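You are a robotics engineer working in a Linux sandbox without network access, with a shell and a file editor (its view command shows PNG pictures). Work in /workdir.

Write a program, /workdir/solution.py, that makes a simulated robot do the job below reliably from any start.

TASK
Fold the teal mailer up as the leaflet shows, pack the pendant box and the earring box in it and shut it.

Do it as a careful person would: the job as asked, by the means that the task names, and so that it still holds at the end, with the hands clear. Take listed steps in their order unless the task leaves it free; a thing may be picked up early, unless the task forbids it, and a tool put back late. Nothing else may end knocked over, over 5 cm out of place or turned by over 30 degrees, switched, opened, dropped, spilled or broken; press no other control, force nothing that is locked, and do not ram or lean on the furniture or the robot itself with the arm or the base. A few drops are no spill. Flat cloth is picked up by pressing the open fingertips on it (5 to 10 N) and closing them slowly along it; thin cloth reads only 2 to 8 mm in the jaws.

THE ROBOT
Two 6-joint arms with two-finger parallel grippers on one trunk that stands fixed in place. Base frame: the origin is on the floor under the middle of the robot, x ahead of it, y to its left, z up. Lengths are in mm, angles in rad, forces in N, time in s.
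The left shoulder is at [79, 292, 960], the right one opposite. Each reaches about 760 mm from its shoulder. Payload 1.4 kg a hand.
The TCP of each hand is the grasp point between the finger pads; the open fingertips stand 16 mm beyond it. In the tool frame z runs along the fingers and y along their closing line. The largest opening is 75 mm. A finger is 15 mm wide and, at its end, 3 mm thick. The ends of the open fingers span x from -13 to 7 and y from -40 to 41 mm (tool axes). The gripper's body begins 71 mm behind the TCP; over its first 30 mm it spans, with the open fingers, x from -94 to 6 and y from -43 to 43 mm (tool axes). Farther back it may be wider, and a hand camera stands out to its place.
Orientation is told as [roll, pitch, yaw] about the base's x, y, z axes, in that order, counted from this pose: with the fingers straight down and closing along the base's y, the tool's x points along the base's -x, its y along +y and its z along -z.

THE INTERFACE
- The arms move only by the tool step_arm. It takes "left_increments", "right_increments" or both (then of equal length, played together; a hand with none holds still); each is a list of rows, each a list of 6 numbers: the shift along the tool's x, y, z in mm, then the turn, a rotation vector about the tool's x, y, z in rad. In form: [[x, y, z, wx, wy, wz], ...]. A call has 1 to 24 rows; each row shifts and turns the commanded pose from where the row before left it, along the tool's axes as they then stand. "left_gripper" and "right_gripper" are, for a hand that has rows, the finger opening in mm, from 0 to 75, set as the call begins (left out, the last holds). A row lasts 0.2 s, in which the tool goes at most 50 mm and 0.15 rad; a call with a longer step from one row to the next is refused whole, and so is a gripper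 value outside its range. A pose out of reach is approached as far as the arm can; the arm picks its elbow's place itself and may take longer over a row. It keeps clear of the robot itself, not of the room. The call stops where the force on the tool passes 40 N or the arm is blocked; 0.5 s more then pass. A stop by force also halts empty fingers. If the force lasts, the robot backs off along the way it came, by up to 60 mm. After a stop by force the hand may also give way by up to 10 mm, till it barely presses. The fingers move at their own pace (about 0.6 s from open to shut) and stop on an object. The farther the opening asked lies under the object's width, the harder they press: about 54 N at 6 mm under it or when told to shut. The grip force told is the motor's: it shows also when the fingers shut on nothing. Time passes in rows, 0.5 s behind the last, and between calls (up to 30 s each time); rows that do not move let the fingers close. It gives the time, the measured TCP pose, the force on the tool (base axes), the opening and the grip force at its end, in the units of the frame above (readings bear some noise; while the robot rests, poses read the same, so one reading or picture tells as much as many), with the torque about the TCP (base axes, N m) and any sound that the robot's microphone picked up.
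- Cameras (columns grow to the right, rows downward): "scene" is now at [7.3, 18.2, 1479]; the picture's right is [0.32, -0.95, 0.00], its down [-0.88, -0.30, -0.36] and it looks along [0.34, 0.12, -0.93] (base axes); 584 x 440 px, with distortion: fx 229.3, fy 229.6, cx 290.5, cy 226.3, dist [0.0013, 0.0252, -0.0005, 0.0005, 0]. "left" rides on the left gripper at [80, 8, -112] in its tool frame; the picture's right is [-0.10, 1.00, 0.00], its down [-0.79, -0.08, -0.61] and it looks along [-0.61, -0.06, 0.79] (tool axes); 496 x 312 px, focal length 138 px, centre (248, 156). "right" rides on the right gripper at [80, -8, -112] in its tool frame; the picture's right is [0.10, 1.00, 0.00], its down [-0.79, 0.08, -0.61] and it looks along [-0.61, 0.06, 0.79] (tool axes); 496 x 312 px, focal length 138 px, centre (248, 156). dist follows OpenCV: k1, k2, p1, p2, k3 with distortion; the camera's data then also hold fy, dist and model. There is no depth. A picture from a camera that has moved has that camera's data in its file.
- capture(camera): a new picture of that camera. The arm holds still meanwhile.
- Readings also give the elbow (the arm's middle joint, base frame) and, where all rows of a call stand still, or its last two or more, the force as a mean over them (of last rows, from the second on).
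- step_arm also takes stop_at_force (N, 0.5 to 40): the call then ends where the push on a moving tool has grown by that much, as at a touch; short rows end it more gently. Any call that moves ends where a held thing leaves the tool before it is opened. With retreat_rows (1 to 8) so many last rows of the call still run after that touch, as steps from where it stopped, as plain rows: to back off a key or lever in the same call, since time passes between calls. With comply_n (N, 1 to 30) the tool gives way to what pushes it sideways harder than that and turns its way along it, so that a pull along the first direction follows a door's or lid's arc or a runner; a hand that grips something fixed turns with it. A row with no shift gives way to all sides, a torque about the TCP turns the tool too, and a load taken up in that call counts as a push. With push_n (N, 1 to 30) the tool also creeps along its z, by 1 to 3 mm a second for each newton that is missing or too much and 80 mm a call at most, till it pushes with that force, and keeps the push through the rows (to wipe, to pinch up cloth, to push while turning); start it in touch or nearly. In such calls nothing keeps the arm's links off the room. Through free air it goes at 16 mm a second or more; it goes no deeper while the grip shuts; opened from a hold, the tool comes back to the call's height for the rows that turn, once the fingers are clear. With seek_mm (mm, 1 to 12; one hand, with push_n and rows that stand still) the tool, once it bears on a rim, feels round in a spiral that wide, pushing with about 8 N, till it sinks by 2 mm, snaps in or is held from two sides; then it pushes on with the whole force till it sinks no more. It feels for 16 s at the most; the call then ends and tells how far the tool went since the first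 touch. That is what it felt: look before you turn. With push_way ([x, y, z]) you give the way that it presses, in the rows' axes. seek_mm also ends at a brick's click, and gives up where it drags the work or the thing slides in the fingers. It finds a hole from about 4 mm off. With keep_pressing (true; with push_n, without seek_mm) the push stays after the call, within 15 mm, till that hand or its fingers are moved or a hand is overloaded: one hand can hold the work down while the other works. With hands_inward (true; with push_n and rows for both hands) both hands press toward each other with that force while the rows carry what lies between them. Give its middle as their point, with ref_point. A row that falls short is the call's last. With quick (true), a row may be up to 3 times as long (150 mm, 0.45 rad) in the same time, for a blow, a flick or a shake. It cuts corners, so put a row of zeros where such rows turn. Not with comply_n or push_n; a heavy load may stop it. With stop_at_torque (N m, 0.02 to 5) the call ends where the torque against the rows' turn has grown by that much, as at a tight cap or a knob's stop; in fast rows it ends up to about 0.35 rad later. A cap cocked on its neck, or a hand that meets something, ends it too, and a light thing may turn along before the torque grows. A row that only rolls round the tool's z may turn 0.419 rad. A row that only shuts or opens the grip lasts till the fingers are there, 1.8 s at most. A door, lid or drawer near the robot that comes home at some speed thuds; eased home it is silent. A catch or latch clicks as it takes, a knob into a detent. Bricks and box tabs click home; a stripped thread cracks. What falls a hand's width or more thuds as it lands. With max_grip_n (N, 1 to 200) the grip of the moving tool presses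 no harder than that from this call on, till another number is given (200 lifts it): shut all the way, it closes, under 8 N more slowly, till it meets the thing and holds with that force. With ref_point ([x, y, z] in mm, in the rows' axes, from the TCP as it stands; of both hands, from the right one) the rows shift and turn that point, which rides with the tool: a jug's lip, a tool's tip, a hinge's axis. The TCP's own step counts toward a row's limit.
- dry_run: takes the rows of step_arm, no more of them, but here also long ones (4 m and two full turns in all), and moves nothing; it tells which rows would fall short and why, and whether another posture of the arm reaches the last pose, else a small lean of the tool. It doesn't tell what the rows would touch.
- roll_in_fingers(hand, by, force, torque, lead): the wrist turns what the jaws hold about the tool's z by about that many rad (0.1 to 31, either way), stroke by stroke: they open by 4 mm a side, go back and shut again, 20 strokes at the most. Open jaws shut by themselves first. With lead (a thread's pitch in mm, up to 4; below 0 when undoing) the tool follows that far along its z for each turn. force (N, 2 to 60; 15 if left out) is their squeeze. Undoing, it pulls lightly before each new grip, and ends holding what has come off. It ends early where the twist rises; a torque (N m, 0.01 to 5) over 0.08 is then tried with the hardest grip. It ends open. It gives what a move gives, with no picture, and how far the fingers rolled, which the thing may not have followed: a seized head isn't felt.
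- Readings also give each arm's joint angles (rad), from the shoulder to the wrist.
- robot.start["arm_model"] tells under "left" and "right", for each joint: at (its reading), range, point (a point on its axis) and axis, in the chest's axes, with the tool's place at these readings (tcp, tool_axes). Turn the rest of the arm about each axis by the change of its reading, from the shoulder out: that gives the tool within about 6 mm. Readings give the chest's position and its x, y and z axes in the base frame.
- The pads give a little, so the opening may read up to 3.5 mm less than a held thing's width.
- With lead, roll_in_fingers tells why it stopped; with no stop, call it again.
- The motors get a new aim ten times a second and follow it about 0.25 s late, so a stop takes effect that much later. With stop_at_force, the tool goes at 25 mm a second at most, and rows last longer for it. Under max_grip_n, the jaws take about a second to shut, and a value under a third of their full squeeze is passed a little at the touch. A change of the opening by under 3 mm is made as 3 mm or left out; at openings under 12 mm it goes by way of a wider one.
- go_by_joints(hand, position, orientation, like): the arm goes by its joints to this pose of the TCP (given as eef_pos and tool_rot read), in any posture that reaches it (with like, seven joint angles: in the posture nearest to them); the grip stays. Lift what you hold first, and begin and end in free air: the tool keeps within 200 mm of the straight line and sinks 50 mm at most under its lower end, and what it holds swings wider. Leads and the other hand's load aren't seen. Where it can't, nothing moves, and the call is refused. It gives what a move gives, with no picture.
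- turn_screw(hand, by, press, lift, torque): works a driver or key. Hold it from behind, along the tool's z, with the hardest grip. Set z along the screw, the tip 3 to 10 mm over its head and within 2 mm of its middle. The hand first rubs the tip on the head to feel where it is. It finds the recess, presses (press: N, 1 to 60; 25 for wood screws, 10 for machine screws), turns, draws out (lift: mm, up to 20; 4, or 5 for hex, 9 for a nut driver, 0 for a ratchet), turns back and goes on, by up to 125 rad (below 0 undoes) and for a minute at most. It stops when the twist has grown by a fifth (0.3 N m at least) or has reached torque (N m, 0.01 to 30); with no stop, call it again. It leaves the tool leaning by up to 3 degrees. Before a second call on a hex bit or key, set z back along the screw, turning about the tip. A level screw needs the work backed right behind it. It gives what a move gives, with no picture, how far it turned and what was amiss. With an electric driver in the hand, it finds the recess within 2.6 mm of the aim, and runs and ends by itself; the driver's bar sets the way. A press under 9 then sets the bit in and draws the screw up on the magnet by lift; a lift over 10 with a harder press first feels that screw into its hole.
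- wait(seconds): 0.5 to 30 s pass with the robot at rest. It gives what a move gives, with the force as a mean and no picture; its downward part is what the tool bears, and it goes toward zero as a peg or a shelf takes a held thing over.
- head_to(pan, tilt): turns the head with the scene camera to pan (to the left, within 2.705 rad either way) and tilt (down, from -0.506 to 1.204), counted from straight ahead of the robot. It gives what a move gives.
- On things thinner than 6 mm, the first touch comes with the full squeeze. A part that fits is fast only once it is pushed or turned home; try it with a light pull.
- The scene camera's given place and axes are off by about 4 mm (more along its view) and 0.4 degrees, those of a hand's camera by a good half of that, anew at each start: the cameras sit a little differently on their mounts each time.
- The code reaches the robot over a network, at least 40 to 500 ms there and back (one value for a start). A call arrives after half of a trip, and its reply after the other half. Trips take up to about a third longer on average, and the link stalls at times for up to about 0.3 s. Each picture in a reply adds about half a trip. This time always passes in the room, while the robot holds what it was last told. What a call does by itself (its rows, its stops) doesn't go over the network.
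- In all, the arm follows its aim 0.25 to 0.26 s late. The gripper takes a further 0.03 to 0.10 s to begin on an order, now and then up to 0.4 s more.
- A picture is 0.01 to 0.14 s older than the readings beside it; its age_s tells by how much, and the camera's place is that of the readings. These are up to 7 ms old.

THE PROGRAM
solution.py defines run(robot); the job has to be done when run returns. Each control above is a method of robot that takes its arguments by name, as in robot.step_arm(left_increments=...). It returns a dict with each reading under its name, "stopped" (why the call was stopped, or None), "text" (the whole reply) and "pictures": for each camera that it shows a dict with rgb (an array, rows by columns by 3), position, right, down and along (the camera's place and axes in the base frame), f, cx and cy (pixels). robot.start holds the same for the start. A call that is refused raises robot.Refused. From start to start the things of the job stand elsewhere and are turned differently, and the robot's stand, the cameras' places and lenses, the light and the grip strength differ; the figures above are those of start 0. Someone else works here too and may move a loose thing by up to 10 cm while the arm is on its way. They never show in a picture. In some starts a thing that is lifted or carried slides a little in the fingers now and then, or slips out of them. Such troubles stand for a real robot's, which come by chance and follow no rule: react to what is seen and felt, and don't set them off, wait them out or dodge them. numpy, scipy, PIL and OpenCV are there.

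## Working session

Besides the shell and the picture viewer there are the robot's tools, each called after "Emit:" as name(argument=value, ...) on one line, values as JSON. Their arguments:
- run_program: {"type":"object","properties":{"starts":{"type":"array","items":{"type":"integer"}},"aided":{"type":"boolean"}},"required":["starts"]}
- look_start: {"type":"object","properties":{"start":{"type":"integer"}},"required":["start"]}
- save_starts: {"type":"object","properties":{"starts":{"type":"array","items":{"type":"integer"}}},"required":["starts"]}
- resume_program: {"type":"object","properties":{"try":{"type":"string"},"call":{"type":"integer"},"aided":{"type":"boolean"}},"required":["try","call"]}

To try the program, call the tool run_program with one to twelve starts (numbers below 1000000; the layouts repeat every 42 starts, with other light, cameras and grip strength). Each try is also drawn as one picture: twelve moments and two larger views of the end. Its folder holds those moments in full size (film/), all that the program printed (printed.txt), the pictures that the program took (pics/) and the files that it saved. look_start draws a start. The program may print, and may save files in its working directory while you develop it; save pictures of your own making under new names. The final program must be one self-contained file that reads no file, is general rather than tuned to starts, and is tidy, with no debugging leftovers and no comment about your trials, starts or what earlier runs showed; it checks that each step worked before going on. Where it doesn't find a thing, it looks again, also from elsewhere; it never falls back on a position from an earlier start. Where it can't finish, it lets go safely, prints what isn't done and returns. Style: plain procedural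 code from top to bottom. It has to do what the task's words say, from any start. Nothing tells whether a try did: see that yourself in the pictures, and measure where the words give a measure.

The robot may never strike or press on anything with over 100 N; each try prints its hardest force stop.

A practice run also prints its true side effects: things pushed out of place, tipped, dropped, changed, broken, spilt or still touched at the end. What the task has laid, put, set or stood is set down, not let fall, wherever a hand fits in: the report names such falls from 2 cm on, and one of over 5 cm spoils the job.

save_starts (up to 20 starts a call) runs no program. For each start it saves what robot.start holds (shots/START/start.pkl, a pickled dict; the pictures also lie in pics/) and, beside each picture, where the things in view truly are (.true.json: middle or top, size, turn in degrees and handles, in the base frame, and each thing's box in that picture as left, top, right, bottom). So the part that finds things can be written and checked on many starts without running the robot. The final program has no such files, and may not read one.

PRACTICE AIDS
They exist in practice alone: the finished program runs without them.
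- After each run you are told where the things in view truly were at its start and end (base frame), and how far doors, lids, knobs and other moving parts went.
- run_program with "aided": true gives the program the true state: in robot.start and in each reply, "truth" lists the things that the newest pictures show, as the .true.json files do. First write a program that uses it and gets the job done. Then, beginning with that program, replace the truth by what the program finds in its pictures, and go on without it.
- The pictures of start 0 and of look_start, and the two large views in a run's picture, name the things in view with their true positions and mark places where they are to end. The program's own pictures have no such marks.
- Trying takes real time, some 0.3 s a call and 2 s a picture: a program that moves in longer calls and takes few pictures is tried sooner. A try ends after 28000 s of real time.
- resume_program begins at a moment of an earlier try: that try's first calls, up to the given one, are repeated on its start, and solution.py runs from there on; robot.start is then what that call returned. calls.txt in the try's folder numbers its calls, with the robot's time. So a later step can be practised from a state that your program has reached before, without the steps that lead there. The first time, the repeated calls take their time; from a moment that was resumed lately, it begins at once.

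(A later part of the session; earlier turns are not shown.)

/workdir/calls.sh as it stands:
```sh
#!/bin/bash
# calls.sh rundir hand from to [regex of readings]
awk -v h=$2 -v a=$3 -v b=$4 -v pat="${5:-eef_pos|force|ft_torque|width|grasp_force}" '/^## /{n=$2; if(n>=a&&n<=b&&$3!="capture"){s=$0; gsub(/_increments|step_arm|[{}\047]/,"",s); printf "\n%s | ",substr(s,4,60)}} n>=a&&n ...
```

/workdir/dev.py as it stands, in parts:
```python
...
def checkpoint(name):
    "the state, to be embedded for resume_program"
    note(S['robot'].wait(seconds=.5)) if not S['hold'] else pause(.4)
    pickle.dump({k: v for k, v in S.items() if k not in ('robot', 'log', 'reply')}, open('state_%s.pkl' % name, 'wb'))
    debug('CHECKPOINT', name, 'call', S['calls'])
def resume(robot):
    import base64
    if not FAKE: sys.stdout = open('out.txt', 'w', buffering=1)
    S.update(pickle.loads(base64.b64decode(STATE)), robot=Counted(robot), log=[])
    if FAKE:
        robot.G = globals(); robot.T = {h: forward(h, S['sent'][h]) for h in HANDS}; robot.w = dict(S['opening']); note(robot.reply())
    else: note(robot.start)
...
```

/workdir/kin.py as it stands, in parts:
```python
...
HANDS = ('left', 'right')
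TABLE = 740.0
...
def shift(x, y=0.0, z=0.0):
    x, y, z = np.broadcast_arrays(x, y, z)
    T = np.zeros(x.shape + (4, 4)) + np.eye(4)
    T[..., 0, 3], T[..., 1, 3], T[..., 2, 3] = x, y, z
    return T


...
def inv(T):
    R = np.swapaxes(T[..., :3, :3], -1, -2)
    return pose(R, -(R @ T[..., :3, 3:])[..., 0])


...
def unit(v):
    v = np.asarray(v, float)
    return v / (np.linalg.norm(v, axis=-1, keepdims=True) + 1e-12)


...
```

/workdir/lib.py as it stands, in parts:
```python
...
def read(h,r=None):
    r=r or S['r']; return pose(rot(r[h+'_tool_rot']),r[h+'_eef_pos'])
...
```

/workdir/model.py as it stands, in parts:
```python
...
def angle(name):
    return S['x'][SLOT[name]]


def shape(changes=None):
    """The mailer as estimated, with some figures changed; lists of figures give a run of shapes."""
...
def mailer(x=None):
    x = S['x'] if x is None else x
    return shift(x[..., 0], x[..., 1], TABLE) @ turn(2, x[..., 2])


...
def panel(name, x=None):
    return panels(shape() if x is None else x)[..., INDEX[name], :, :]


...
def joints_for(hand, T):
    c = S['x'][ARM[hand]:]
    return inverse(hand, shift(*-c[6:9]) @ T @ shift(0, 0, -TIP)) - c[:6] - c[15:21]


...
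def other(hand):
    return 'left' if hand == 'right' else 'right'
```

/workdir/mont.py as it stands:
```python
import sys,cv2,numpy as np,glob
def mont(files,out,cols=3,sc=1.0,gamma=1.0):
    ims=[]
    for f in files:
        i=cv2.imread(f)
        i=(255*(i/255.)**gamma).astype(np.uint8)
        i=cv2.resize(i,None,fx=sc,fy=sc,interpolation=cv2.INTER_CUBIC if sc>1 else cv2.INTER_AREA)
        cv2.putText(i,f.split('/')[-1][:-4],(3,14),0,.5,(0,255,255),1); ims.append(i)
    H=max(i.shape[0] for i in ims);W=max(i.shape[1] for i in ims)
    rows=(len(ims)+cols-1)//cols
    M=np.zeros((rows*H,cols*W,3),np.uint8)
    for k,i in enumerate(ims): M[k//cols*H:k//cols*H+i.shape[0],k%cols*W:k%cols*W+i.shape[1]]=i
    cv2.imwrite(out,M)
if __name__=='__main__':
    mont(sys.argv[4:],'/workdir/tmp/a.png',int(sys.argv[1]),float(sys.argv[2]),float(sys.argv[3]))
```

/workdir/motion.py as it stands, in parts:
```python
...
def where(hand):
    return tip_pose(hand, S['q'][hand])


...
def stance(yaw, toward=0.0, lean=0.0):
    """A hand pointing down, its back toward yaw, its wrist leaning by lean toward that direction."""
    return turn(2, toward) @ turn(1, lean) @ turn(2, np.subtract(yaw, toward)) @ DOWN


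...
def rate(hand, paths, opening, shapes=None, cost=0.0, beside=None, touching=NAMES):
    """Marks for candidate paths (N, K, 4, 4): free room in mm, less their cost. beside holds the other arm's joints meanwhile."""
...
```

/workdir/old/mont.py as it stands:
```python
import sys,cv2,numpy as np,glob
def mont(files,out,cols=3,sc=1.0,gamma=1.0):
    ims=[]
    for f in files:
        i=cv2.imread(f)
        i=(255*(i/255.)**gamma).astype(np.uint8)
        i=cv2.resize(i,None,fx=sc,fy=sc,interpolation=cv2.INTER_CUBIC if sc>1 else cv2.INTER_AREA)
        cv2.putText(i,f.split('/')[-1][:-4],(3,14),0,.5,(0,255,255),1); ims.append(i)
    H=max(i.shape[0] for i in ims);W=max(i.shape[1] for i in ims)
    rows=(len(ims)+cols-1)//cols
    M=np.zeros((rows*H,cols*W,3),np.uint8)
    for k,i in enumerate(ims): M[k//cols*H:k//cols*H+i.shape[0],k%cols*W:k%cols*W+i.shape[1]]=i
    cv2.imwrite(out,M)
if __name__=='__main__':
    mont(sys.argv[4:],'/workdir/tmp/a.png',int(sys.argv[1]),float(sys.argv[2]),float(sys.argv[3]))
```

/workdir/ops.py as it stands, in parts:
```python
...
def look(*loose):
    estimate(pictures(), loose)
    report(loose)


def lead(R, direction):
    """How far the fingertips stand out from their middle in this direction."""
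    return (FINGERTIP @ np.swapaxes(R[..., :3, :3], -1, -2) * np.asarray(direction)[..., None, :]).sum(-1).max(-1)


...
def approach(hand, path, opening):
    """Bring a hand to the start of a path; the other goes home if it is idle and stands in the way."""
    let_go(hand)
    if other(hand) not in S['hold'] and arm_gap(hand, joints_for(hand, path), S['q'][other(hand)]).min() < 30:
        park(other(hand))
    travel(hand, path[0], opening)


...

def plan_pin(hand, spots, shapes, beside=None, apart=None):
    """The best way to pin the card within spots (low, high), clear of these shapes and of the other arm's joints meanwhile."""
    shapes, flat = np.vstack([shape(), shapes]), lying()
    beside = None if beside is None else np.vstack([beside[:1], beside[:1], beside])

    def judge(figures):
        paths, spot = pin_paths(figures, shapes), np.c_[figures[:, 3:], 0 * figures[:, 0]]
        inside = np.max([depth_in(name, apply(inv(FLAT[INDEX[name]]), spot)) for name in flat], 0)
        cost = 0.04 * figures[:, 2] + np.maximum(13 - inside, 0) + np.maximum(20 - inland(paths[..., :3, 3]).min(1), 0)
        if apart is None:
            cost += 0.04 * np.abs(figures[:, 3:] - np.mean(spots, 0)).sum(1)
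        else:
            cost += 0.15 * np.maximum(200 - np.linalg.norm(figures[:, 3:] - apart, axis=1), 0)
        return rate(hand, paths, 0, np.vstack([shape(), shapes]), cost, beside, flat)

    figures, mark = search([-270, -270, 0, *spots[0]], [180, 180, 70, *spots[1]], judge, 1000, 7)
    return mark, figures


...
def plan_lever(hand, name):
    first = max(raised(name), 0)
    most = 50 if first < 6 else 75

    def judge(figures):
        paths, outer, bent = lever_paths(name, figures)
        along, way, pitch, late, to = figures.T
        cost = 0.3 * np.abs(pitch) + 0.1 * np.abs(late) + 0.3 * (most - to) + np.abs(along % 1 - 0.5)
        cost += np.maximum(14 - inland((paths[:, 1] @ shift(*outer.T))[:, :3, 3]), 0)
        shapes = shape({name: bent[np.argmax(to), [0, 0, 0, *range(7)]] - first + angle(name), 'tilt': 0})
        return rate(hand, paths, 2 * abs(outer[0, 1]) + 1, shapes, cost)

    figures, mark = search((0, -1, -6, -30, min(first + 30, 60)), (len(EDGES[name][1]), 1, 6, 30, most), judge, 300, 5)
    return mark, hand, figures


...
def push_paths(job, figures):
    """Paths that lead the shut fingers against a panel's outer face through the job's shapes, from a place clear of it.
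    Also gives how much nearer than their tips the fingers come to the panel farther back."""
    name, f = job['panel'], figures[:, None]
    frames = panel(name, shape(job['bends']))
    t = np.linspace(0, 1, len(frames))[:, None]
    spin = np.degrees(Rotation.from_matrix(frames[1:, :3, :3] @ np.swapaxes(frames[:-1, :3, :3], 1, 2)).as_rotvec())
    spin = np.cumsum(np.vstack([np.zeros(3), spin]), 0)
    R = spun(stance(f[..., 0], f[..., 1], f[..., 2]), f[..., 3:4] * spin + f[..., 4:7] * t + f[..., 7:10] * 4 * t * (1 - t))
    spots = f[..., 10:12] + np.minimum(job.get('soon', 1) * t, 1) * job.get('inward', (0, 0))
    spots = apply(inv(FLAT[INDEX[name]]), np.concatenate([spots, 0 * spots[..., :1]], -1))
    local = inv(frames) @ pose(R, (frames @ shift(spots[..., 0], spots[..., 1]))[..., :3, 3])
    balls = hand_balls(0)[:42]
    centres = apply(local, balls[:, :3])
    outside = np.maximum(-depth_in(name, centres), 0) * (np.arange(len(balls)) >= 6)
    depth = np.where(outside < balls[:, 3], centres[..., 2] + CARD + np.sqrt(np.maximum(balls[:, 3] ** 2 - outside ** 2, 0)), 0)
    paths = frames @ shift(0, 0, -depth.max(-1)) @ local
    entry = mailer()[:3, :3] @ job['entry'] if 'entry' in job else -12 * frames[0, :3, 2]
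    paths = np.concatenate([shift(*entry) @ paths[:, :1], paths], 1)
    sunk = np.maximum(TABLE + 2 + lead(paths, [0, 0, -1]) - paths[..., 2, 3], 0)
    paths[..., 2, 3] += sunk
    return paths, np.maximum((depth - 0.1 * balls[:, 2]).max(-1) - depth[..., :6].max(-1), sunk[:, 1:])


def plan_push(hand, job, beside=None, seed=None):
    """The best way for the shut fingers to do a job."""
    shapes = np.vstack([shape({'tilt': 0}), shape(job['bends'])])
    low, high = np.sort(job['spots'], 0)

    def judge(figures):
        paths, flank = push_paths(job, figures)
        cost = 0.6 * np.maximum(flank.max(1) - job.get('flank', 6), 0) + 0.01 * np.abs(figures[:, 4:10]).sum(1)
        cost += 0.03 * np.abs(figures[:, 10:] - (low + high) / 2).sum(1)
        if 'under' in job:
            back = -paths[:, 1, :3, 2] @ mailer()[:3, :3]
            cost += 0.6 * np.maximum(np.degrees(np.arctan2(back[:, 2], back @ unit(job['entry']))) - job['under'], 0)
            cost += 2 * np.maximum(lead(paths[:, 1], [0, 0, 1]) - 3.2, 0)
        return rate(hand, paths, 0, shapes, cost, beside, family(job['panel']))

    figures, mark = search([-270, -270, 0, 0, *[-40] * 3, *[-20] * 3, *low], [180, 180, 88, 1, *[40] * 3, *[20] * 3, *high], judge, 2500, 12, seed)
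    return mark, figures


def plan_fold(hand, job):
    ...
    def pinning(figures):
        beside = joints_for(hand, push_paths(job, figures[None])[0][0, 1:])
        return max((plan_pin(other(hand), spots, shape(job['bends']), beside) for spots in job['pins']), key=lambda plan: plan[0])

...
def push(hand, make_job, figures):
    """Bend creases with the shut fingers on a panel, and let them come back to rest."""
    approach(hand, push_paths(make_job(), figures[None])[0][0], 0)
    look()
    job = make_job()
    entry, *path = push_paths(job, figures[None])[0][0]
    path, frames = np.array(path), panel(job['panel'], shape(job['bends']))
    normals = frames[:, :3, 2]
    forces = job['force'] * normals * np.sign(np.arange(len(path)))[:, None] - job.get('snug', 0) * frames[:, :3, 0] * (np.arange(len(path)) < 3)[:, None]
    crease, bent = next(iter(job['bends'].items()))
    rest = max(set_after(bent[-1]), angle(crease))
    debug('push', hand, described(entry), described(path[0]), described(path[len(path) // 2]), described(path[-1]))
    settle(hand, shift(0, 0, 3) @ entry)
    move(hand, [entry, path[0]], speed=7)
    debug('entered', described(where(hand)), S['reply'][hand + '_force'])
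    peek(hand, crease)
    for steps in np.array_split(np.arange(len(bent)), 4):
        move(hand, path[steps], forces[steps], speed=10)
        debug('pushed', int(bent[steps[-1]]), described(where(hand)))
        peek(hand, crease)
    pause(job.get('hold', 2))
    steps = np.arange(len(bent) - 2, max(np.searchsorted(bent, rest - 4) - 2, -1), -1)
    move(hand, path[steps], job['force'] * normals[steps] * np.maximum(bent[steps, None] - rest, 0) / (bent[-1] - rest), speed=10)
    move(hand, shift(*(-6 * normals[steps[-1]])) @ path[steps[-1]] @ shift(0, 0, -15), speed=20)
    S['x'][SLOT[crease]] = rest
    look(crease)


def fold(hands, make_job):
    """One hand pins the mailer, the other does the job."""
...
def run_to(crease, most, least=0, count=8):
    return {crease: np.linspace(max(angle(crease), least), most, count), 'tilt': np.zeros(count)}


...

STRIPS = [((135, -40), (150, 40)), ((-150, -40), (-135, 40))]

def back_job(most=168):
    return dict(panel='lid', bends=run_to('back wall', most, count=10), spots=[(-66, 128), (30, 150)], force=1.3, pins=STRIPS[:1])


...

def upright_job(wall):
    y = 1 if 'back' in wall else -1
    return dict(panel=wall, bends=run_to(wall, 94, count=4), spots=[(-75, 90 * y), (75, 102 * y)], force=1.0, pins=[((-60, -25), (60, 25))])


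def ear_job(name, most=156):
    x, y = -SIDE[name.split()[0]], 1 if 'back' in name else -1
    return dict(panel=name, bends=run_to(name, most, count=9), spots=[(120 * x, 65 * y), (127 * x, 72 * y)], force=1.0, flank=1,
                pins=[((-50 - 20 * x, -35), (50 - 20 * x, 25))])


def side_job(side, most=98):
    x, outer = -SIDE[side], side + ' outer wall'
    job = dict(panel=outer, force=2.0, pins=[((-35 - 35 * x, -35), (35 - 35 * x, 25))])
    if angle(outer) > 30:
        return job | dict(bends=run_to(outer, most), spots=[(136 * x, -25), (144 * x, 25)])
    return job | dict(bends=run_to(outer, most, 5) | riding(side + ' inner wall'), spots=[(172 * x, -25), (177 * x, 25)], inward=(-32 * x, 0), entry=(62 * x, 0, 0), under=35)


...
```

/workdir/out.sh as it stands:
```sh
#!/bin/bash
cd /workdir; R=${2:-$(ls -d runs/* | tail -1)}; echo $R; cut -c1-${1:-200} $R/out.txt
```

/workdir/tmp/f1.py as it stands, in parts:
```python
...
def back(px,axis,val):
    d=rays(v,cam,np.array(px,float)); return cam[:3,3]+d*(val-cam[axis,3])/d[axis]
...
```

```bash
cd /workdir && python3 - <<'E'
s=open('ops.py').read()
a=s.index("STRIPS = "); b=s.index("def upright_job")
s=s[:a]+"""def back_job(most=150):
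    return dict(panel='lid', bends=run_to('back wall', most), spots=[(-66, 130), (30, 152)], force=1.3, pins=[((105, -40), (145, 30))])


def front_job(most=152):
    job = dict(panel='front wall', bends=run_to('front wall', most, 22, 9), spots=[(-70, -108), (70, -100)], force=2.3, inward=(0, 12),
               pins=[((-75, 5), (75, 25))])
    return job | (dict(entry=(0, -25, 0), under=68, snug=2) if angle('front wall') < 40 else dict(entry=(0, -12, -4)))


"""+s[b:]
s=s.replace('''def plan_pin(hand, spots, shapes, beside=None, apart=None):
    """The best way to pin the card within spots (low, high), clear of these shapes and of the other arm's joints meanwhile."""''','''def plan_pin(hand, spots, shapes, beside=None, apart=None, loads=None):
    """The best way to pin the card within spots (low, high), clear of these shapes and of the other arm's joints meanwhile.
    loads are places and forces in the mailer's frame that are not to turn it."""''')
s=s.replace("""        return rate(hand, paths, 0, np.vstack([shape(), shapes]), cost, beside, flat)""","""        if loads is not None:
            torque = np.abs(np.cross(loads[0] - spot[:, None], loads[1])[..., 2]).max(1)
            cost += 0.04 * np.maximum(torque - np.where(np.abs(spot[:, 0]) < 90, 220, 130), 0)
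        return rate(hand, paths, 0, np.vstack([shape(), shapes]), cost, beside, flat)""")
s=s.replace("""        beside = joints_for(hand, push_paths(job, figures[None])[0][0, 1:])
        return max((plan_pin(other(hand), spots, shape(job['bends']), beside) for spots in job['pins']), key=lambda plan: plan[0])""","""        path = push_paths(job, figures[None])[0][0, 1:]
        loads = (inv(mailer()) @ path)[:, :3, 3], push_forces(job) @ mailer()[:3, :3]
        return max((plan_pin(other(hand), spots, shape(job['bends']), joints_for(hand, path), loads=loads) for spots in job['pins']), key=lambda plan: plan[0])""")
s=s.replace("""def plan_push(""","""def push_forces(job):
    \"\"\"The forces along a push; a flap that is met at its edge is also pressed toward its crease at first.\"\"\"
    frames = panel(job['panel'], shape(job['bends']))
    step = np.arange(len(frames))[:, None]
    return job['force'] * frames[:, :3, 2] * (step > 0) - job.get('snug', 0) * frames[:, :3, 0] * (step < 3)


def plan_push(""")
s=s.replace("""    path, frames = np.array(path), panel(job['panel'], shape(job['bends']))
    normals = frames[:, :3, 2]
    forces = job['force'] * normals * np.sign(np.arange(len(path)))[:, None] - job.get('snug', 0) * frames[:, :3, 0] * (np.arange(len(path)) < 3)[:, None]
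""","""    path, normals, forces = np.array(path), panel(job['panel'], shape(job['bends']))[:, :3, 2], push_forces(job)
""")
s=s.replace("most = 50 if first < 6 else 75","most = 50 if first < 6 else 60")
s=s.replace("min(first + 30, 60))","min(first + 30, 50))")
open('ops.py','w').write(s)
E
cat > x2.py <<'E'
from dev import *
def job(robot):
    resume(robot)
    fold(HANDS, front_job)
    fold(['left'], scoop_job)
    fold(['left'], back_job)
    checkpoint('f')
    for n in ('left back ear', 'left front ear'): fold(['left'], lambda: ear_job(n))
    for n in ('right back ear', 'right front ear'): fold(['right'], lambda: ear_job(n))
    checkpoint('g')
    fold(['left'], lambda: side_job('left'))
    checkpoint('h')
    for n in ('back wall', 'front wall'): fold(HANDS, lambda: upright_job(n))
    checkpoint('i')
E
python3 embed.py 059_start57 c && sed -i "s/    resume(robot)/    resume(robot); S['x'][:3] = 436, 100, -71; S['x'][19:22] = 0; S['x'][3] = 15/" x2.py && ./mk.sh kin.py model.py motion.py vision.py ops.py dev.py state.py x2.py && python3 fake.py 15 | grep -v 'settle\|pushed\|entered' | cut -c1-200
```

```text
059_start57 call 157
   0.0 plan left front wall push 2.7 pin -3.5
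   0.0 plan right front wall push 8.6 pin 10.5
  11.4 pin left (-14 25 6|y171 l31>126)
  16.1 push right (58 -133 11|y179 l37>-56) (58 -108 11|y179 l37>-56) (58 -59 52|y160 l35>-92) (58 -14 25|y175 l46>-64)
  31.4 plan left lid push 12.1 pin -5.8
  46.8 pin right (17 4 6|y171 l35>-59)
  50.9 push left (-150 176 6|y87 l62>-175) (-98 176 6|y87 l62>-175) (-98 111 111|y38 l73>-172) (-98 18 122|y23 l72>-173)
  69.4 plan left lid push 8.4 pin 7.9
  82.8 pin right (132 -10 5|y39 l32>-31)
  85.9 push left (-66 112 63|y87 l84>170) (-66 101 69|y87 l84>170) (-66 28 82|y78 l72>166) (-66 -18 47|y78 l72>161)
 102.3 CHECKPOINT f call 204
 102.3 plan left left back ear push 10.4 pin 5.9
 111.6 pin right (69 -9 7|y94 l58>-21)
 113.5 push left (-123 72 20|y86 l58>161) (-123 60 21|y86 l58>161) (-103 22 24|y147 l38>-153) (-61 36 23|y170 l36>-106)
 130.2 plan left left front ear push 8.4 pin 10.4
 139.9 pin right (47 25 8|y93 l47>-59)
 144.8 push left (-122 -70 21|y134 l51>-59) (-122 -58 22|y134 l51>-59) (-100 -22 24|y85 l48>-122) (-62 -36 23|y-1 l44>165)
 166.3 plan right right back ear push 1.9 pin 13.6
 180.7 pin left (-29 -5 5|y-3 l20>-159)
 184.8 push right (125 80 14|y81 l53>-25) (125 68 15|y81 l53>-25) (103 20 19|y60 l52>-21) (60 35 18|y60 l65>-37)
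 198.7 plan right right front ear push 12.8 pin 12.0
 205.0 pin left (-49 10 5|y-1 l22>-159)
 208.7 push right (125 -69 21|y3 l36>-72) (125 -57 22|y3 l36>-72) (103 -20 24|y23 l34>-10) (61 -34 23|y19 l41>11)
 224.1 CHECKPOINT g call 266
 224.1 plan left left outer wall push 7.1 pin 6.9
 237.7 pin right (51 -14 5|y76 l20>-67)
 241.8 push left (-239 4 4|y104 l57>-165) (-177 4 4|y104 l57>-165) (-133 4 54|y121 l53>-153) (-92 4 53|y118 l43>-129)
 258.8 CHECKPOINT h call 283
 258.8 plan left back wall push 11.2 pin 7.9
 258.8 plan right back wall push -45.0 pin -36.2
 269.9 pin right (34 19 5|y-168 l22>-59)
 273.6 push left (-70 75 48|y88 l61>161) (-70 63 49|y88 l61>161) (-70 58 50|y71 l65>163) (-70 55 50|y79 l61>164)
 286.5 plan left front wall push 14.6 pin -26.9
 286.5 plan right front wall push 14.5 pin -22.7
 303.8 pin left (-45 5 7|y16 l39>-174)
 309.3 push right (-1 -73 45|y-139 l65>-27) (-1 -61 45|y-139 l65>-27) (-1 -57 46|y-141 l62>-23) (-1 -55 46|y-144 l64>-23)
 321.7 CHECKPOINT i call 316
 321.7 END real 111 cpu 111
calls 159 cpu 112
```

Emit:
resume_program(try="059_start57", call=157, aided=true)

```text
start 57: the program ran to its end; ended at 256 s after 20 calls; force stops 1, the hardest at 40 N; side effects: parcel is still touched; parcel front is still touched; picture: runs/062_start57/film.png
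truly, at the start (base frame, mm): teal mailer middle [446.0, 45.0, 741.0], turned -75.0 degrees; pendant box middle [646.0, -106.0, 762.0], turned -159.0 degrees; teal mailer inside top [450.0, 46.0, 743.0], turned -75.0 degrees; earring box middle [674.0, -192.0, 761.0], turned -159.0 degrees; teal mailer left front ear middle [339.0, 133.0, 741.0], turned to -0.0 degrees (shut 90.0, open 0.0); teal mailer front wall middle [366.0, 24.0, 741.0], turned to 0.0 degrees (shut 90.0, open 0.0); teal mailer left outer wall middle [415.0, 166.0, 741.0], turned to -0.0 degrees (shut 90.0, open 0.0); teal mailer left wall top middle [406.0, 200.0, 741.0], turned to -0.0 degrees (shut 90.0, open 0.0); teal mailer left inner wall middle [398.0, 233.0, 741.0], turned to -0.0 degrees (shut 90.0, open 0.0); teal mailer left back ear middle [497.0, 175.0, 741.0], turned to 0.0 degrees (shut 90.0, open 0.0); teal mailer right front ear middle [396.0, -84.0, 741.0], turned to -0.0 degrees (shut 90.0, open 0.0); teal mailer back wall middle [527.0, 66.0, 741.0], turned to -0.0 degrees (shut 90.0, open 0.0); teal mailer right outer wall middle [478.0, -76.0, 741.0], turned to -0.0 degrees (shut 90.0, open 0.0); teal mailer left lid wing middle [579.0, 188.0, 741.0], turned to 0.0 degrees (shut 90.0, open 0.0); teal mailer right wall top middle [487.0, -110.0, 741.0], turned to -0.0 degrees (shut 90.0, open 0.0); teal mailer right back ear middle [554.0, -43.0, 741.0], turned to 0.0 degrees (shut 90.0, open 0.0)
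truly, at the end (base frame, mm): teal mailer middle [447.0, 96.0, 744.0], turned -66.0 degrees; pendant box middle [648.0, -106.0, 762.0], turned -159.0 degrees; teal mailer inside top [450.0, 98.0, 745.0], turned -66.0 degrees; earring box middle [675.0, -192.0, 761.0], turned -159.0 degrees; teal mailer back wall middle [522.0, 131.0, 741.0], turned to 2.9 degrees (shut 90.0, open 0.0); teal mailer right front ear middle [422.0, -38.0, 762.0], turned to 0.0 degrees (shut 90.0, open 0.0); teal mailer front wall middle [375.0, 64.0, 762.0], turned to 27.0 degrees (shut 90.0, open 0.0); teal mailer left back ear middle [475.0, 233.0, 742.0], turned to 0.7 degrees (shut 90.0, open 0.0); teal mailer left outer wall middle [395.0, 210.0, 744.0], turned to 0.6 degrees (shut 90.0, open 0.0); teal mailer right outer wall middle [498.0, -18.0, 744.0], turned to 0.5 degrees (shut 90.0, open 0.0); teal mailer left front ear middle [330.0, 167.0, 762.0], turned to 0.1 degrees (shut 90.0, open 0.0); teal mailer lid middle [596.0, 164.0, 742.0], turned to 0.1 degrees (shut 90.0, open 0.0); teal mailer left wall top middle [381.0, 242.0, 745.0], turned to 0.2 degrees (shut 90.0, open 0.0); teal mailer right back ear middle [567.0, 27.0, 742.0], turned to 0.6 degrees (shut 90.0, open 0.0); teal mailer right wall top middle [512.0, -49.0, 745.0], turned to 0.0 degrees (shut 90.0, open 0.0); teal mailer left lid wing middle [554.0, 259.0, 749.0], turned to 18.0 degrees (shut 90.0, open 0.0)
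truly, parts that move: teal mailer left front ear turns from 90 (shut) to 0 (open) degrees: -0 at the start, -0 to 0.1 on the way, 0.1 at the end; teal mailer front wall turns from 90 (shut) to 0 (open) degrees: 0 at the start, 0 to 33.4 on the way, 27 at the end; teal mailer left outer wall turns from 90 (shut) to 0 (open) degrees: -0 at the start, -0 to 0.6 on the way, 0.6 at the end; teal mailer left wall top turns from 90 (shut) to 0 (open) degrees: -0 at the start, -0 to 1.1 on the way, 0.2 at the end; teal mailer left inner wall turns from 90 (shut) to 0 (open) degrees: -0 at the start, -0 to 16.5 on the way, 15.9 at the end; teal mailer left back ear turns from 90 (shut) to 0 (open) degrees: 0 at the start, 0 to 0.7 on the way, 0.7 at the end; teal mailer right front ear turns from 90 (shut) to 0 (open) degrees: -0 at the start, -0 to -0 on the way, 0 at the end; teal mailer back wall turns from 90 (shut) to 0 (open) degrees: -0 at the start, -0 to 2.9 on the way, 2.9 at the end
```

```bash
cd /workdir && ./out.sh 200 | grep -v 'entered\|pushed'
```

```text
runs/062_start57
 209.6 plan left front wall push 2.7 pin -3.5
 209.6 plan right front wall push 8.6 pin 10.5
 235.1   look 191/197 bw 0 at 433,94,742,-71 t0  
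 239.9 pin left (-16 26 1|y171 l30>125)
 248.2 push right (63 -133 11|y175 l35>-57) (63 -108 11|y175 l35>-57) (63 -58 52|y-177 l47>-67) (63 -14 26|y-177 l50>-60)
         peek fw 10
         peek fw 30
 256.0 stopped: stopped in row 3 (left hand): the force on the tool passed its limit at 40 N (the readings are from after the stop); the commanded pose is now the measured one []
Traceback (most recent call last):
  File "solution.py", line 1403, in run
    try: job(robot)
         ~~~^^^^^^^
  File "solution.py", line 1411, in job
    fold(HANDS, front_job)
    ~~~~^^^^^^^^^^^^^^^^^^
  File "solution.py", line 1191, in fold
    push(hand, make_job, plan_push(hand, make_job(), S['q'][other(hand)], figures)[1])
    ~~~~^^^^^^^^^^^^^^^^^^^^^^^^^^^^^^^^^^^^^^^^^^^^^^^^^^^^^^^^^^^^^^^^^^^^^^^^^^^^^^
  File "solution.py", line 1173, in push
    move(hand, path[steps], forces[steps], speed=10)
    ~~~~^^^^^^^^^^^^^^^^^^^^^^^^^^^^^^^^^^^^^^^^^^^^
  File "solution.py", line 434, in move
    drive({hand: aim_along(hand, poses, forces)}, **options)
    ~~~~~^^^^^^^^^^^^^^^^^^^^^^^^^^^^^^^^^^^^^^^^^^^^^^^^^^^
  File "solution.py", line 397, in drive
    raise Trouble('a hand met something' if reply['stopped'] else 'a pose was out of reach')
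<run_path>.Trouble: a hand met something
 256.0 END real 62 cpu 22
```

```bash
cd /workdir && ./out.sh 200 | grep -v Traceback | head -14; ./calls.sh 062_start57 left 166 178; ./calls.sh 062_start57 right 170 178; ls runs/062_start57/film; cd runs/062_start57; python3 /workdir/mont.py 2 1 0.8 $(ls film/* | tail -2) $(ls pics/*.png | tail -2)
```

```text
runs/062_start57
 209.6 plan left front wall push 2.7 pin -3.5
 209.6 plan right front wall push 8.6 pin 10.5
 235.1   look 191/197 bw 0 at 433,94,742,-71 t0  
 239.9 pin left (-16 26 1|y171 l30>125)
 248.2 push right (63 -133 11|y175 l35>-57) (63 -108 11|y175 l35>-57) (63 -58 52|y-177 l47>-67) (63 -14 26|y-177 l50>-60)
 252.8 entered (63 -113 8|y175 l34>-56) [-4.0, -2.2, 2.4]
         peek fw 10
 254.5 pushed 54 (67 -102 30|y180 l38>-64)
         peek fw 30
 256.0 stopped: stopped in row 3 (left hand): the force on the tool passed its limit at 40 N (the readings are from after the stop); the commanded pose is now the measured one []
  File "solution.py", line 1403, in run
    try: job(robot)
         ~~~^^^^^^^

166  right_gripper: 0.0, right: 18  | [455.6, 123.7, 753.6] [-1.5, 0.6, 25.7] [-0.11, 0.11, 0.07] 0.0 38.3 
170  right: 1  | [455.6, 123.7, 753.6] [-2.5, 0.1, 25.8] [-0.1, 0.11, 0.05] 0.0 38.6 
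171  right: 1  | [455.6, 123.7, 753.6] [-1.9, 0.5, 25.6] [-0.06, 0.12, 0.07] 0.0 38.5 
172  right: 1  | [455.6, 123.7, 753.6] [-2.0, 0.6, 25.7] [-0.08, 0.07, 0.05] 0.0 39.2 
173  right: 5  | [455.7, 123.8, 753.6] [-2.6, 0.1, 25.3] [-0.12, 0.13, 0.03] 0.0 38.1 
175  right: 5  | [456.4, 124.0, 753.5] [-2.7, 0.7, 25.4] [-0.08, 0.12, 0.08] 0.0 38.7 
177  right: 3  | [462.5, 124.5, 758.8] [-2.5, 1.5, 5.8] [-0.02, -0.03, -0.02] 0.0 0.0 stopped in row 3 (left hand): the force on the tool passed its limit at 40 N (the readings are from  

170  right: 1  | [316.7, 8.6, 780.5] [0.1, -0.3, -1.2] [0.06, -0.02, 0.04] 0.0 43.5 
171  right: 1  | [316.9, 7.4, 780.4] [1.5, 0.6, -1.8] [0.01, -0.03, 0.02] 0.0 43.1 
172  right: 1  | [315.2, 6.7, 779.7] [1.5, 1.0, -1.7] [0.02, 0.02, 0.03] 0.0 43.3 
173  right: 5  | [336.1, 12.3, 774.5] [-4.0, -2.2, 2.4] [0.01, 0.0, -0.02] 0.0 43.0 
175  right: 5  | [344.6, 12.2, 797.1] [-5.5, -1.1, -0.5] [-0.02, 0.15, 0.09] 0.0 43.0 
177  right: 3  | [362.9, 11.8, 800.6] [0.3, 2.3, -2.9] [-0.02, -0.05, 0.05] 0.0 43.4 stopped in row 3 (left hand): the force on the tool passed its limit at 40 N (the readings are from  
00_159s.png
01_168s.png
02_177s.png
03_186s.png
04_198s.png
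05_210s.png
06_210s.png
07_233s.png
08_235s.png
09_248s.png
10_249s.png
11_256s.png
```

View /workdir/tmp/a.png

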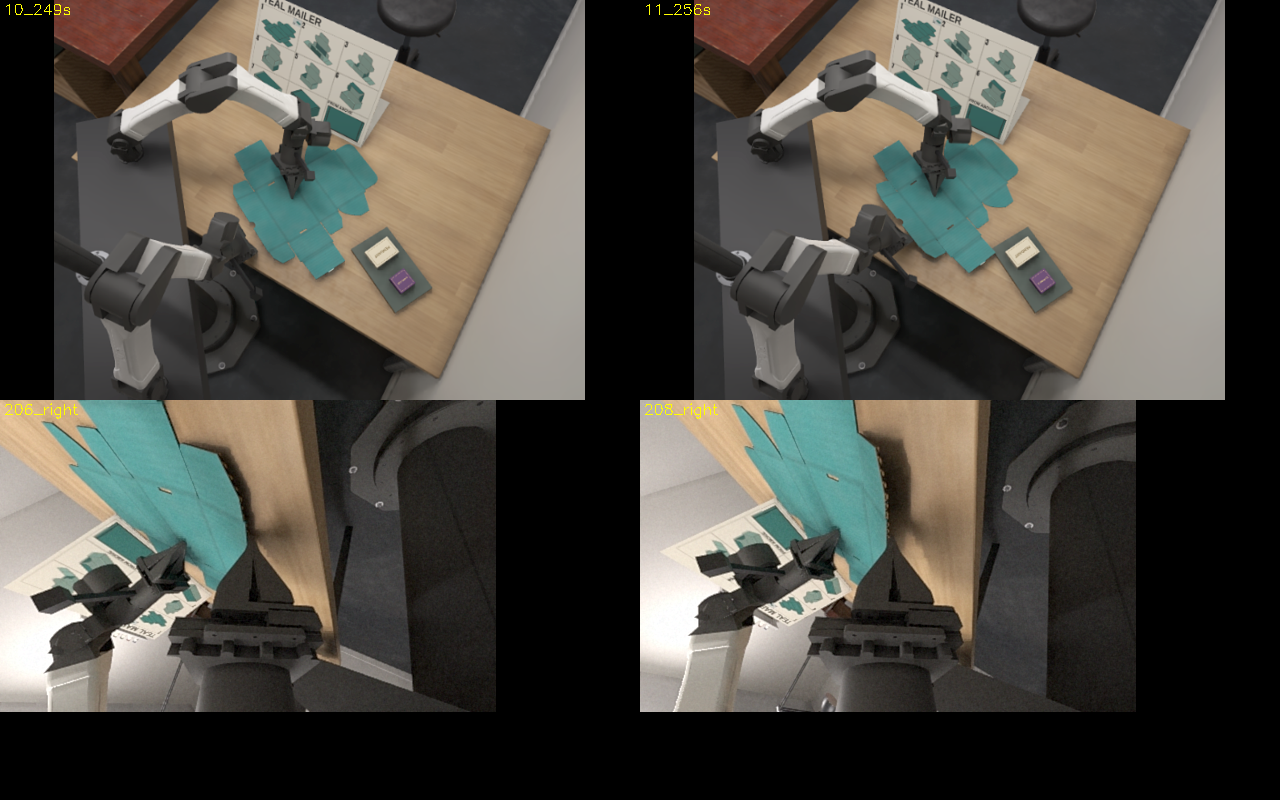

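```bash
cd /workdir && python3 - <<'E'
s=open('ops.py').read()
a=s.index("def front_job"); b=s.index("def upright_job")
s=s[:a]+"""def front_job(most=152):
    job = dict(panel='front wall', bends=run_to('front wall', most, count=10), force=2.2, pins=[((-75, 0), (75, 22))])
    if angle('front wall') > 45:
        return job | dict(spots=[(-70, -103), (70, -97)], entry=(0, -12, -4))
    return job | dict(spots=[(-70, -110), (70, -110)], inward=(0, 8), soon=2.5, flank=10, entry=(0, -22, 0), under=62, snug=1.3)


"""+s[b:]
s=s.replace("""            cost += 0.04 * np.maximum(torque - np.where(np.abs(spot[:, 0]) < 90, 220, 130), 0)
""","""            cost += 0.04 * np.maximum(torque - np.where(np.abs(spot[:, 0]) < 90, 180, 130), 0)
            cost += 6 * np.maximum(-stance(*figures.T[:3])[:, :2, 2] @ (loads[1] @ mailer()[:3, :3].T)[:, :2].T, 0).max(1) / 2
""")
s=s.replace("""            cost += 0.6 * np.maximum(np.degrees(np.arctan2(back[:, 2], back @ unit(job['entry']))) - job['under'], 0)
            cost += 2 * np.maximum(lead(paths[:, 1], [0, 0, 1]) - 3.2, 0)""","""            cost += 0.6 * np.maximum(np.degrees(np.arctan2(back[:, 2], back @ unit(job['entry']))) - job['under'], 0)
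            cost += 2 * np.maximum(lead(paths[:, 1], [0, 0, 1]) - 3.2, 0)""")
open('ops.py','w').write(s)
E
./mk.sh kin.py model.py motion.py vision.py ops.py dev.py state.py x2.py && timeout 30 python3 -u fake.py 15 | cut -c1-200
```

```text
   0.0 plan left front wall push 8.3 pin -4.0
   0.0 plan right front wall push 10.6 pin 6.4
   6.3 pin left (-75 22 5|y73 l42>172)
  11.0 push right (2 -134 5|y174 l35>-50) (2 -112 5|y174 l35>-50) (2 -55 52|y154 l42>-52) (2 -9 28|y139 l37>-27)
  13.4 entered (2 -112 5|y174 l35>-50) [0, 0, 0]
  15.1 pushed 45 (2 -97 33|y166 l41>-54)
  16.8 pushed 91 (2 -55 52|y154 l42>-52)
  18.3 pushed 121 (2 -27 46|y147 l39>-44)
  20.0 pushed 152 (2 -9 28|y139 l37>-27)
```

```bash
cd /workdir && sed -i 's/spots=\[(-70, -110), (70, -110)\]/spots=[(24, -110), (60, -110)]/; s/spots=\[(-70, -103), (70, -97)\]/spots=[(-70, -99), (70, -95)]/' ops.py && ./mk.sh kin.py model.py motion.py vision.py ops.py dev.py state.py x2.py && timeout 25 python3 -u fake.py 15 | cut -c1-200
```

```text
   0.0 plan left front wall push 5.3 pin -28.7
   0.0 plan right front wall push 11.3 pin 7.8
  10.4 pin left (-27 22 7|y166 l36>141)
  15.1 push right (42 -133 5|y176 l35>-57) (42 -111 5|y176 l35>-57) (42 -55 52|y168 l31>-81) (42 -8 27|y168 l53>-90)
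  17.5 entered (42 -111 5|y176 l35>-57) [0, 0, 0]
  19.2 pushed 45 (42 -96 33|y172 l29>-66)
  20.9 pushed 91 (42 -55 52|y168 l31>-81)
  22.2 pushed 121 (42 -27 46|y167 l39>-87)
  23.7 pushed 152 (42 -8 27|y168 l53>-90)
```

Emit:
resume_program(try="059_start57", call=157, aided=true)

```text
start 57: the program ran to its end; ended at 253 s after 16 calls; force stops 1, the hardest at 44 N; side effects: parcel is still touched; picture: runs/063_start57/film.png
truly, at the start (base frame, mm): teal mailer middle [446.0, 45.0, 741.0], turned -75.0 degrees; pendant box middle [646.0, -106.0, 762.0], turned -159.0 degrees; teal mailer inside top [450.0, 46.0, 743.0], turned -75.0 degrees; earring box middle [674.0, -192.0, 761.0], turned -159.0 degrees; teal mailer left front ear middle [339.0, 133.0, 741.0], turned to -0.0 degrees (shut 90.0, open 0.0); teal mailer front wall middle [366.0, 24.0, 741.0], turned to 0.0 degrees (shut 90.0, open 0.0); teal mailer left outer wall middle [415.0, 166.0, 741.0], turned to -0.0 degrees (shut 90.0, open 0.0); teal mailer left wall top middle [406.0, 200.0, 741.0], turned to -0.0 degrees (shut 90.0, open 0.0); teal mailer left inner wall middle [398.0, 233.0, 741.0], turned to -0.0 degrees (shut 90.0, open 0.0); teal mailer left back ear middle [497.0, 175.0, 741.0], turned to 0.0 degrees (shut 90.0, open 0.0); teal mailer right front ear middle [396.0, -84.0, 741.0], turned to -0.0 degrees (shut 90.0, open 0.0); teal mailer back wall middle [527.0, 66.0, 741.0], turned to -0.0 degrees (shut 90.0, open 0.0); teal mailer right outer wall middle [478.0, -76.0, 741.0], turned to -0.0 degrees (shut 90.0, open 0.0); teal mailer left lid wing middle [579.0, 188.0, 741.0], turned to 0.0 degrees (shut 90.0, open 0.0); teal mailer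 right wall top middle [487.0, -110.0, 741.0], turned to -0.0 degrees (shut 90.0, open 0.0); teal mailer right back ear middle [554.0, -43.0, 741.0], turned to 0.0 degrees (shut 90.0, open 0.0)
truly, at the end (base frame, mm): teal mailer middle [433.0, 94.0, 741.0], turned -71.0 degrees; pendant box middle [646.0, -106.0, 762.0], turned -159.0 degrees; teal mailer inside top [436.0, 95.0, 743.0], turned -71.0 degrees; earring box middle [674.0, -192.0, 761.0], turned -159.0 degrees; teal mailer back wall middle [511.0, 121.0, 742.0], turned to 0.0 degrees (shut 90.0, open 0.0); teal mailer front wall middle [355.0, 68.0, 749.0], turned to 13.3 degrees (shut 90.0, open 0.0); teal mailer right front ear middle [392.0, -38.0, 748.0], turned to -0.0 degrees (shut 90.0, open 0.0); teal mailer left back ear middle [474.0, 227.0, 742.0], turned to 0.4 degrees (shut 90.0, open 0.0); teal mailer left outer wall middle [392.0, 213.0, 742.0], turned to 0.0 degrees (shut 90.0, open 0.0); teal mailer left wall top middle [381.0, 246.0, 742.0], turned to 0.5 degrees (shut 90.0, open 0.0); teal mailer left front ear middle [320.0, 175.0, 748.0], turned to 0.1 degrees (shut 90.0, open 0.0); teal mailer lid middle [588.0, 147.0, 742.0], turned to 0.1 degrees (shut 90.0, open 0.0); teal mailer left lid wing middle [555.0, 245.0, 749.0], turned to 18.1 degrees (shut 90.0, open 0.0); teal mailer right outer wall middle [473.0, -24.0, 742.0], turned to 0.0 degrees (shut 90.0, open 0.0); teal mailer right back ear middle [546.0, 14.0, 742.0], turned to 0.7 degrees (shut 90.0, open 0.0); teal mailer left inner wall middle [371.0, 276.0, 750.0], turned to 16.0 degrees (shut 90.0, open 0.0)
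truly, parts that move: teal mailer left front ear turns from 90 (shut) to 0 (open) degrees: -0 at the start, -0 to 0.1 on the way, 0.1 at the end; teal mailer front wall turns from 90 (shut) to 0 (open) degrees: 0 at the start, 0 to 13.4 on the way, 13.3 at the end; teal mailer left outer wall turns from 90 (shut) to 0 (open) degrees: -0 at the start, -0 to 0.6 on the way, 0 at the end; teal mailer left wall top turns from 90 (shut) to 0 (open) degrees: -0 at the start, -0 to 0.5 on the way, 0.5 at the end; teal mailer left inner wall turns from 90 (shut) to 0 (open) degrees: -0 at the start, -0 to 16.1 on the way, 16 at the end; teal mailer left back ear turns from 90 (shut) to 0 (open) degrees: 0 at the start, 0 to 0.4 on the way, 0.4 at the end; teal mailer right front ear turns from 90 (shut) to 0 (open) degrees: -0 at the start, -0 to -0 on the way, -0 at the end; teal mailer back wall turns from 90 (shut) to 0 (open) degrees: -0 at the start, -0 to 2.2 on the way, 0 at the end
```

```bash
cd /workdir && ./out.sh 200 | grep -v 'entered\|pushed'
```

```text
runs/063_start57
 209.6 plan left front wall push 5.3 pin -28.7
 209.6 plan right front wall push 11.3 pin 7.8
 234.8   look 224/247 bw 0 at 433,94,742,-71 t0  
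 239.7 pin left (-29 24 0|y166 l34>141)
 247.9 push right (45 -134 5|y173 l34>-57) (45 -112 5|y173 l34>-57) (45 -55 52|y170 l26>-90) (45 -8 27|y179 l52>-92)
 252.5 stopped: stopped in row 4 (right hand): the force on the tool passed its limit at 44 N (the readings are from after the stop); the commanded pose is now the measured one []
Traceback (most recent call last):
  File "solution.py", line 1405, in run
    try: job(robot)
         ~~~^^^^^^^
  File "solution.py", line 1413, in job
    fold(HANDS, front_job)
    ~~~~^^^^^^^^^^^^^^^^^^
  File "solution.py", line 1192, in fold
    push(hand, make_job, plan_push(hand, make_job(), S['q'][other(hand)], figures)[1])
    ~~~~^^^^^^^^^^^^^^^^^^^^^^^^^^^^^^^^^^^^^^^^^^^^^^^^^^^^^^^^^^^^^^^^^^^^^^^^^^^^^^
  File "solution.py", line 1170, in push
    move(hand, [entry, path[0]], speed=7)
    ~~~~^^^^^^^^^^^^^^^^^^^^^^^^^^^^^^^^^
  File "solution.py", line 434, in move
    drive({hand: aim_along(hand, poses, forces)}, **options)
    ~~~~~^^^^^^^^^^^^^^^^^^^^^^^^^^^^^^^^^^^^^^^^^^^^^^^^^^^
  File "solution.py", line 397, in drive
    raise Trouble('a hand met something' if reply['stopped'] else 'a pose was out of reach')
<run_path>.Trouble: a hand met something
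 252.5 END real 68 cpu 23
```

```bash
cd /workdir && ./calls.sh 063_start57 right 166 175; tail -22 runs/063_start57/texts.txt | cut -c1-300; cd runs/063_start57; python3 /workdir/mont.py 2 1.3 0.8 $(ls film/* | tail -1) $(ls pics/*.png | tail -3)
```

```text
166  right_gripper: 0.0, right: 19  | [311.5, 16.8, 770.2] [-5.8, -4.1, 14.4] [-0.16, 0.08, 0.03] 0.0 43.5 
170  right: 1  | [312.1, 21.4, 773.4] [0.4, -0.7, -0.2] [-0.03, -0.03, -0.01] 0.0 43.3 
171  right: 1  | [311.4, 22.3, 773.6] [-0.4, -0.1, -0.2] [0.0, 0.0, 0.02] 0.0 43.5 
172  right: 1  | [310.0, 22.0, 772.8] [1.2, 1.6, -0.8] [-0.05, -0.01, 0.03] 0.0 42.9 
173  right: 4  | [317.7, 24.2, 771.3] [1.1, 0.0, 2.7] [-0.01, 0.04, 0.02] 0.0 0.1 stopped in row 4 (right hand): the force on the tool passed its limit at 44 N (the readings are from 
clock: 252.5
left_eef_pos: [449.3, 134.3, 756.2]
left_tool_rot: [0.347, 0.515, 1.745]
left_force: [-1.7, -0.2, 3.8]
left_ft_torque: [0.04, -0.01, 0.0]
left_width: 0.0
left_grasp_force: 38.6
left_joint angles: [0.099, 1.025, 0.0, 1.447, 0.913, 1.004, 1.681]
left_elbow: [303.9, 276.0, 1097.1]
right_eef_pos: [317.7, 24.2, 771.3]
right_tool_rot: [-0.51, -0.379, 1.911]
right_force: [1.1, 0.0, 2.7]
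right_ft_torque: [-0.01, 0.04, 0.02]
right_width: 0.0
right_grasp_force: 0.1
right_joint angles: [0.995, 0.522, 0.0, 2.244, -0.25, 1.613, -0.831]
right_elbow: [143.0, -172.9, 1189.1]
right joints allow a turn about the tool's z of: [2.967, -1.222]
chest position: [-0.2, 0.0, 960.2]
chest axes: [[1.0, 0.0, 0.0001], [0.0, 1.0, 0.0], [-0.0001, 0.0, 1.0]]
stops so far: 1, the hardest at 44 N
stopped in row 4 (right hand): the force on the tool passed its limit at 44 N (the readings are from after the stop); the commanded pose is now the measured one
```

View /workdir/tmp/a.png

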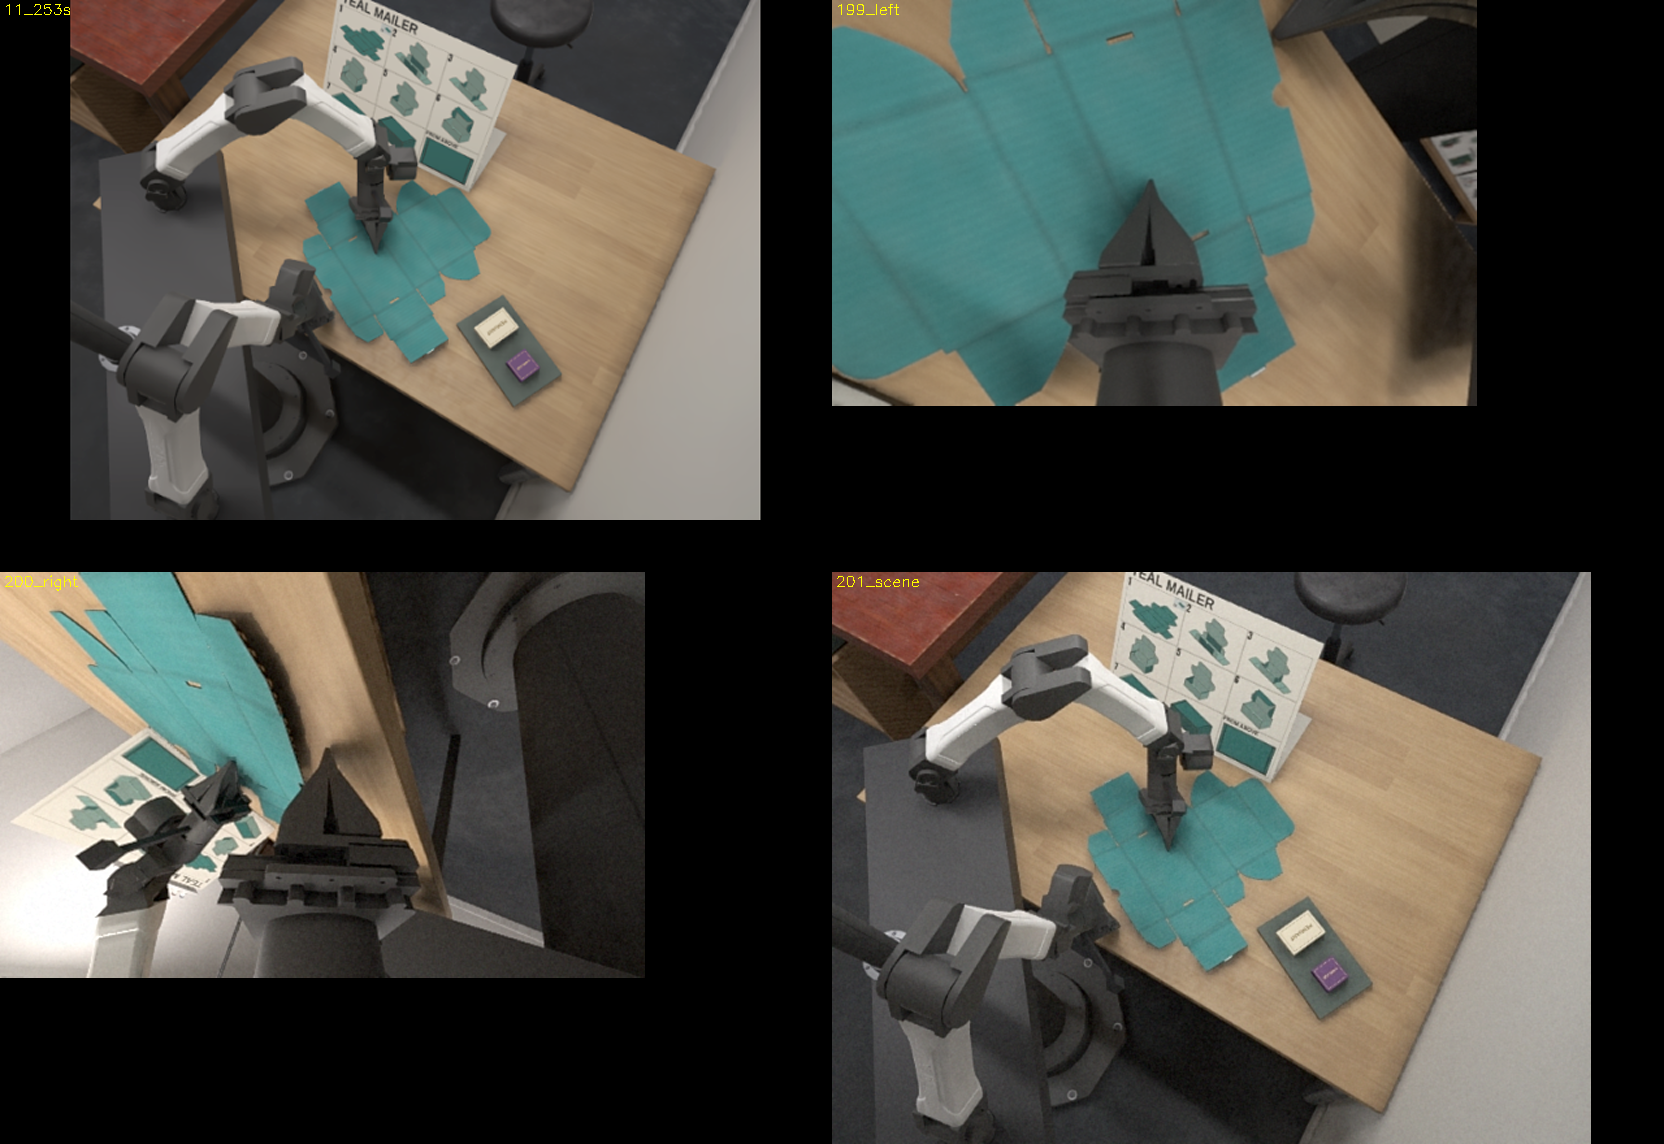

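```bash
cd /workdir && python3 - <<'E'
s=open('ops.py').read()
s=s.replace("flank=10, entry=(0, -22, 0), under=62, snug=1.3)","flank=10, entry=(0, -17, 9), under=62, snug=1.3)")
s=s.replace("back @ unit(job['entry'])","back[:, :2] @ unit(job['entry'][:2])")
s=s.replace("""    approach(hand, push_paths(make_job(), figures[None])[0][0], 0)
    look()""","""    path = push_paths(make_job(), figures[None])[0][0]
    approach(hand, np.vstack([shift(0, 0, max(TABLE + 15 - path[0, 2, 3], 0)) @ path[:1], path]), 0)
    look()""")
s=s.replace("sunk = np.maximum(TABLE + 2 + lead(paths, [0, 0, -1]) - paths[..., 2, 3], 0)","sunk = np.maximum(TABLE + 1 - 3 * paths[..., 2, 2] + lead(paths, [0, 0, -1]) - paths[..., 2, 3], 0)")
open('ops.py','w').write(s)
E
./mk.sh kin.py model.py motion.py vision.py ops.py dev.py state.py x2.py && timeout 25 python3 -u fake.py 15 | cut -c1-200
```

```text
   0.0 plan left front wall push -40.0 pin -40.4
   0.0 plan right front wall push 11.8 pin 10.0
   6.7 pin left (-30 22 4|y90 l29>175)
  10.8 push right (58 -128 14|y171 l36>-66) (58 -111 7|y171 l36>-66) (58 -54 52|y165 l36>-61) (58 -9 29|y170 l45>-46)
  13.2 entered (58 -111 7|y171 l36>-66) [0, 0, 0]
  14.9 pushed 45 (58 -96 33|y167 l35>-67)
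  16.6 pushed 91 (58 -54 52|y165 l36>-61)
  17.9 pushed 121 (58 -28 46|y166 l40>-55)
  19.2 pushed 152 (58 -9 29|y170 l45>-46)
```

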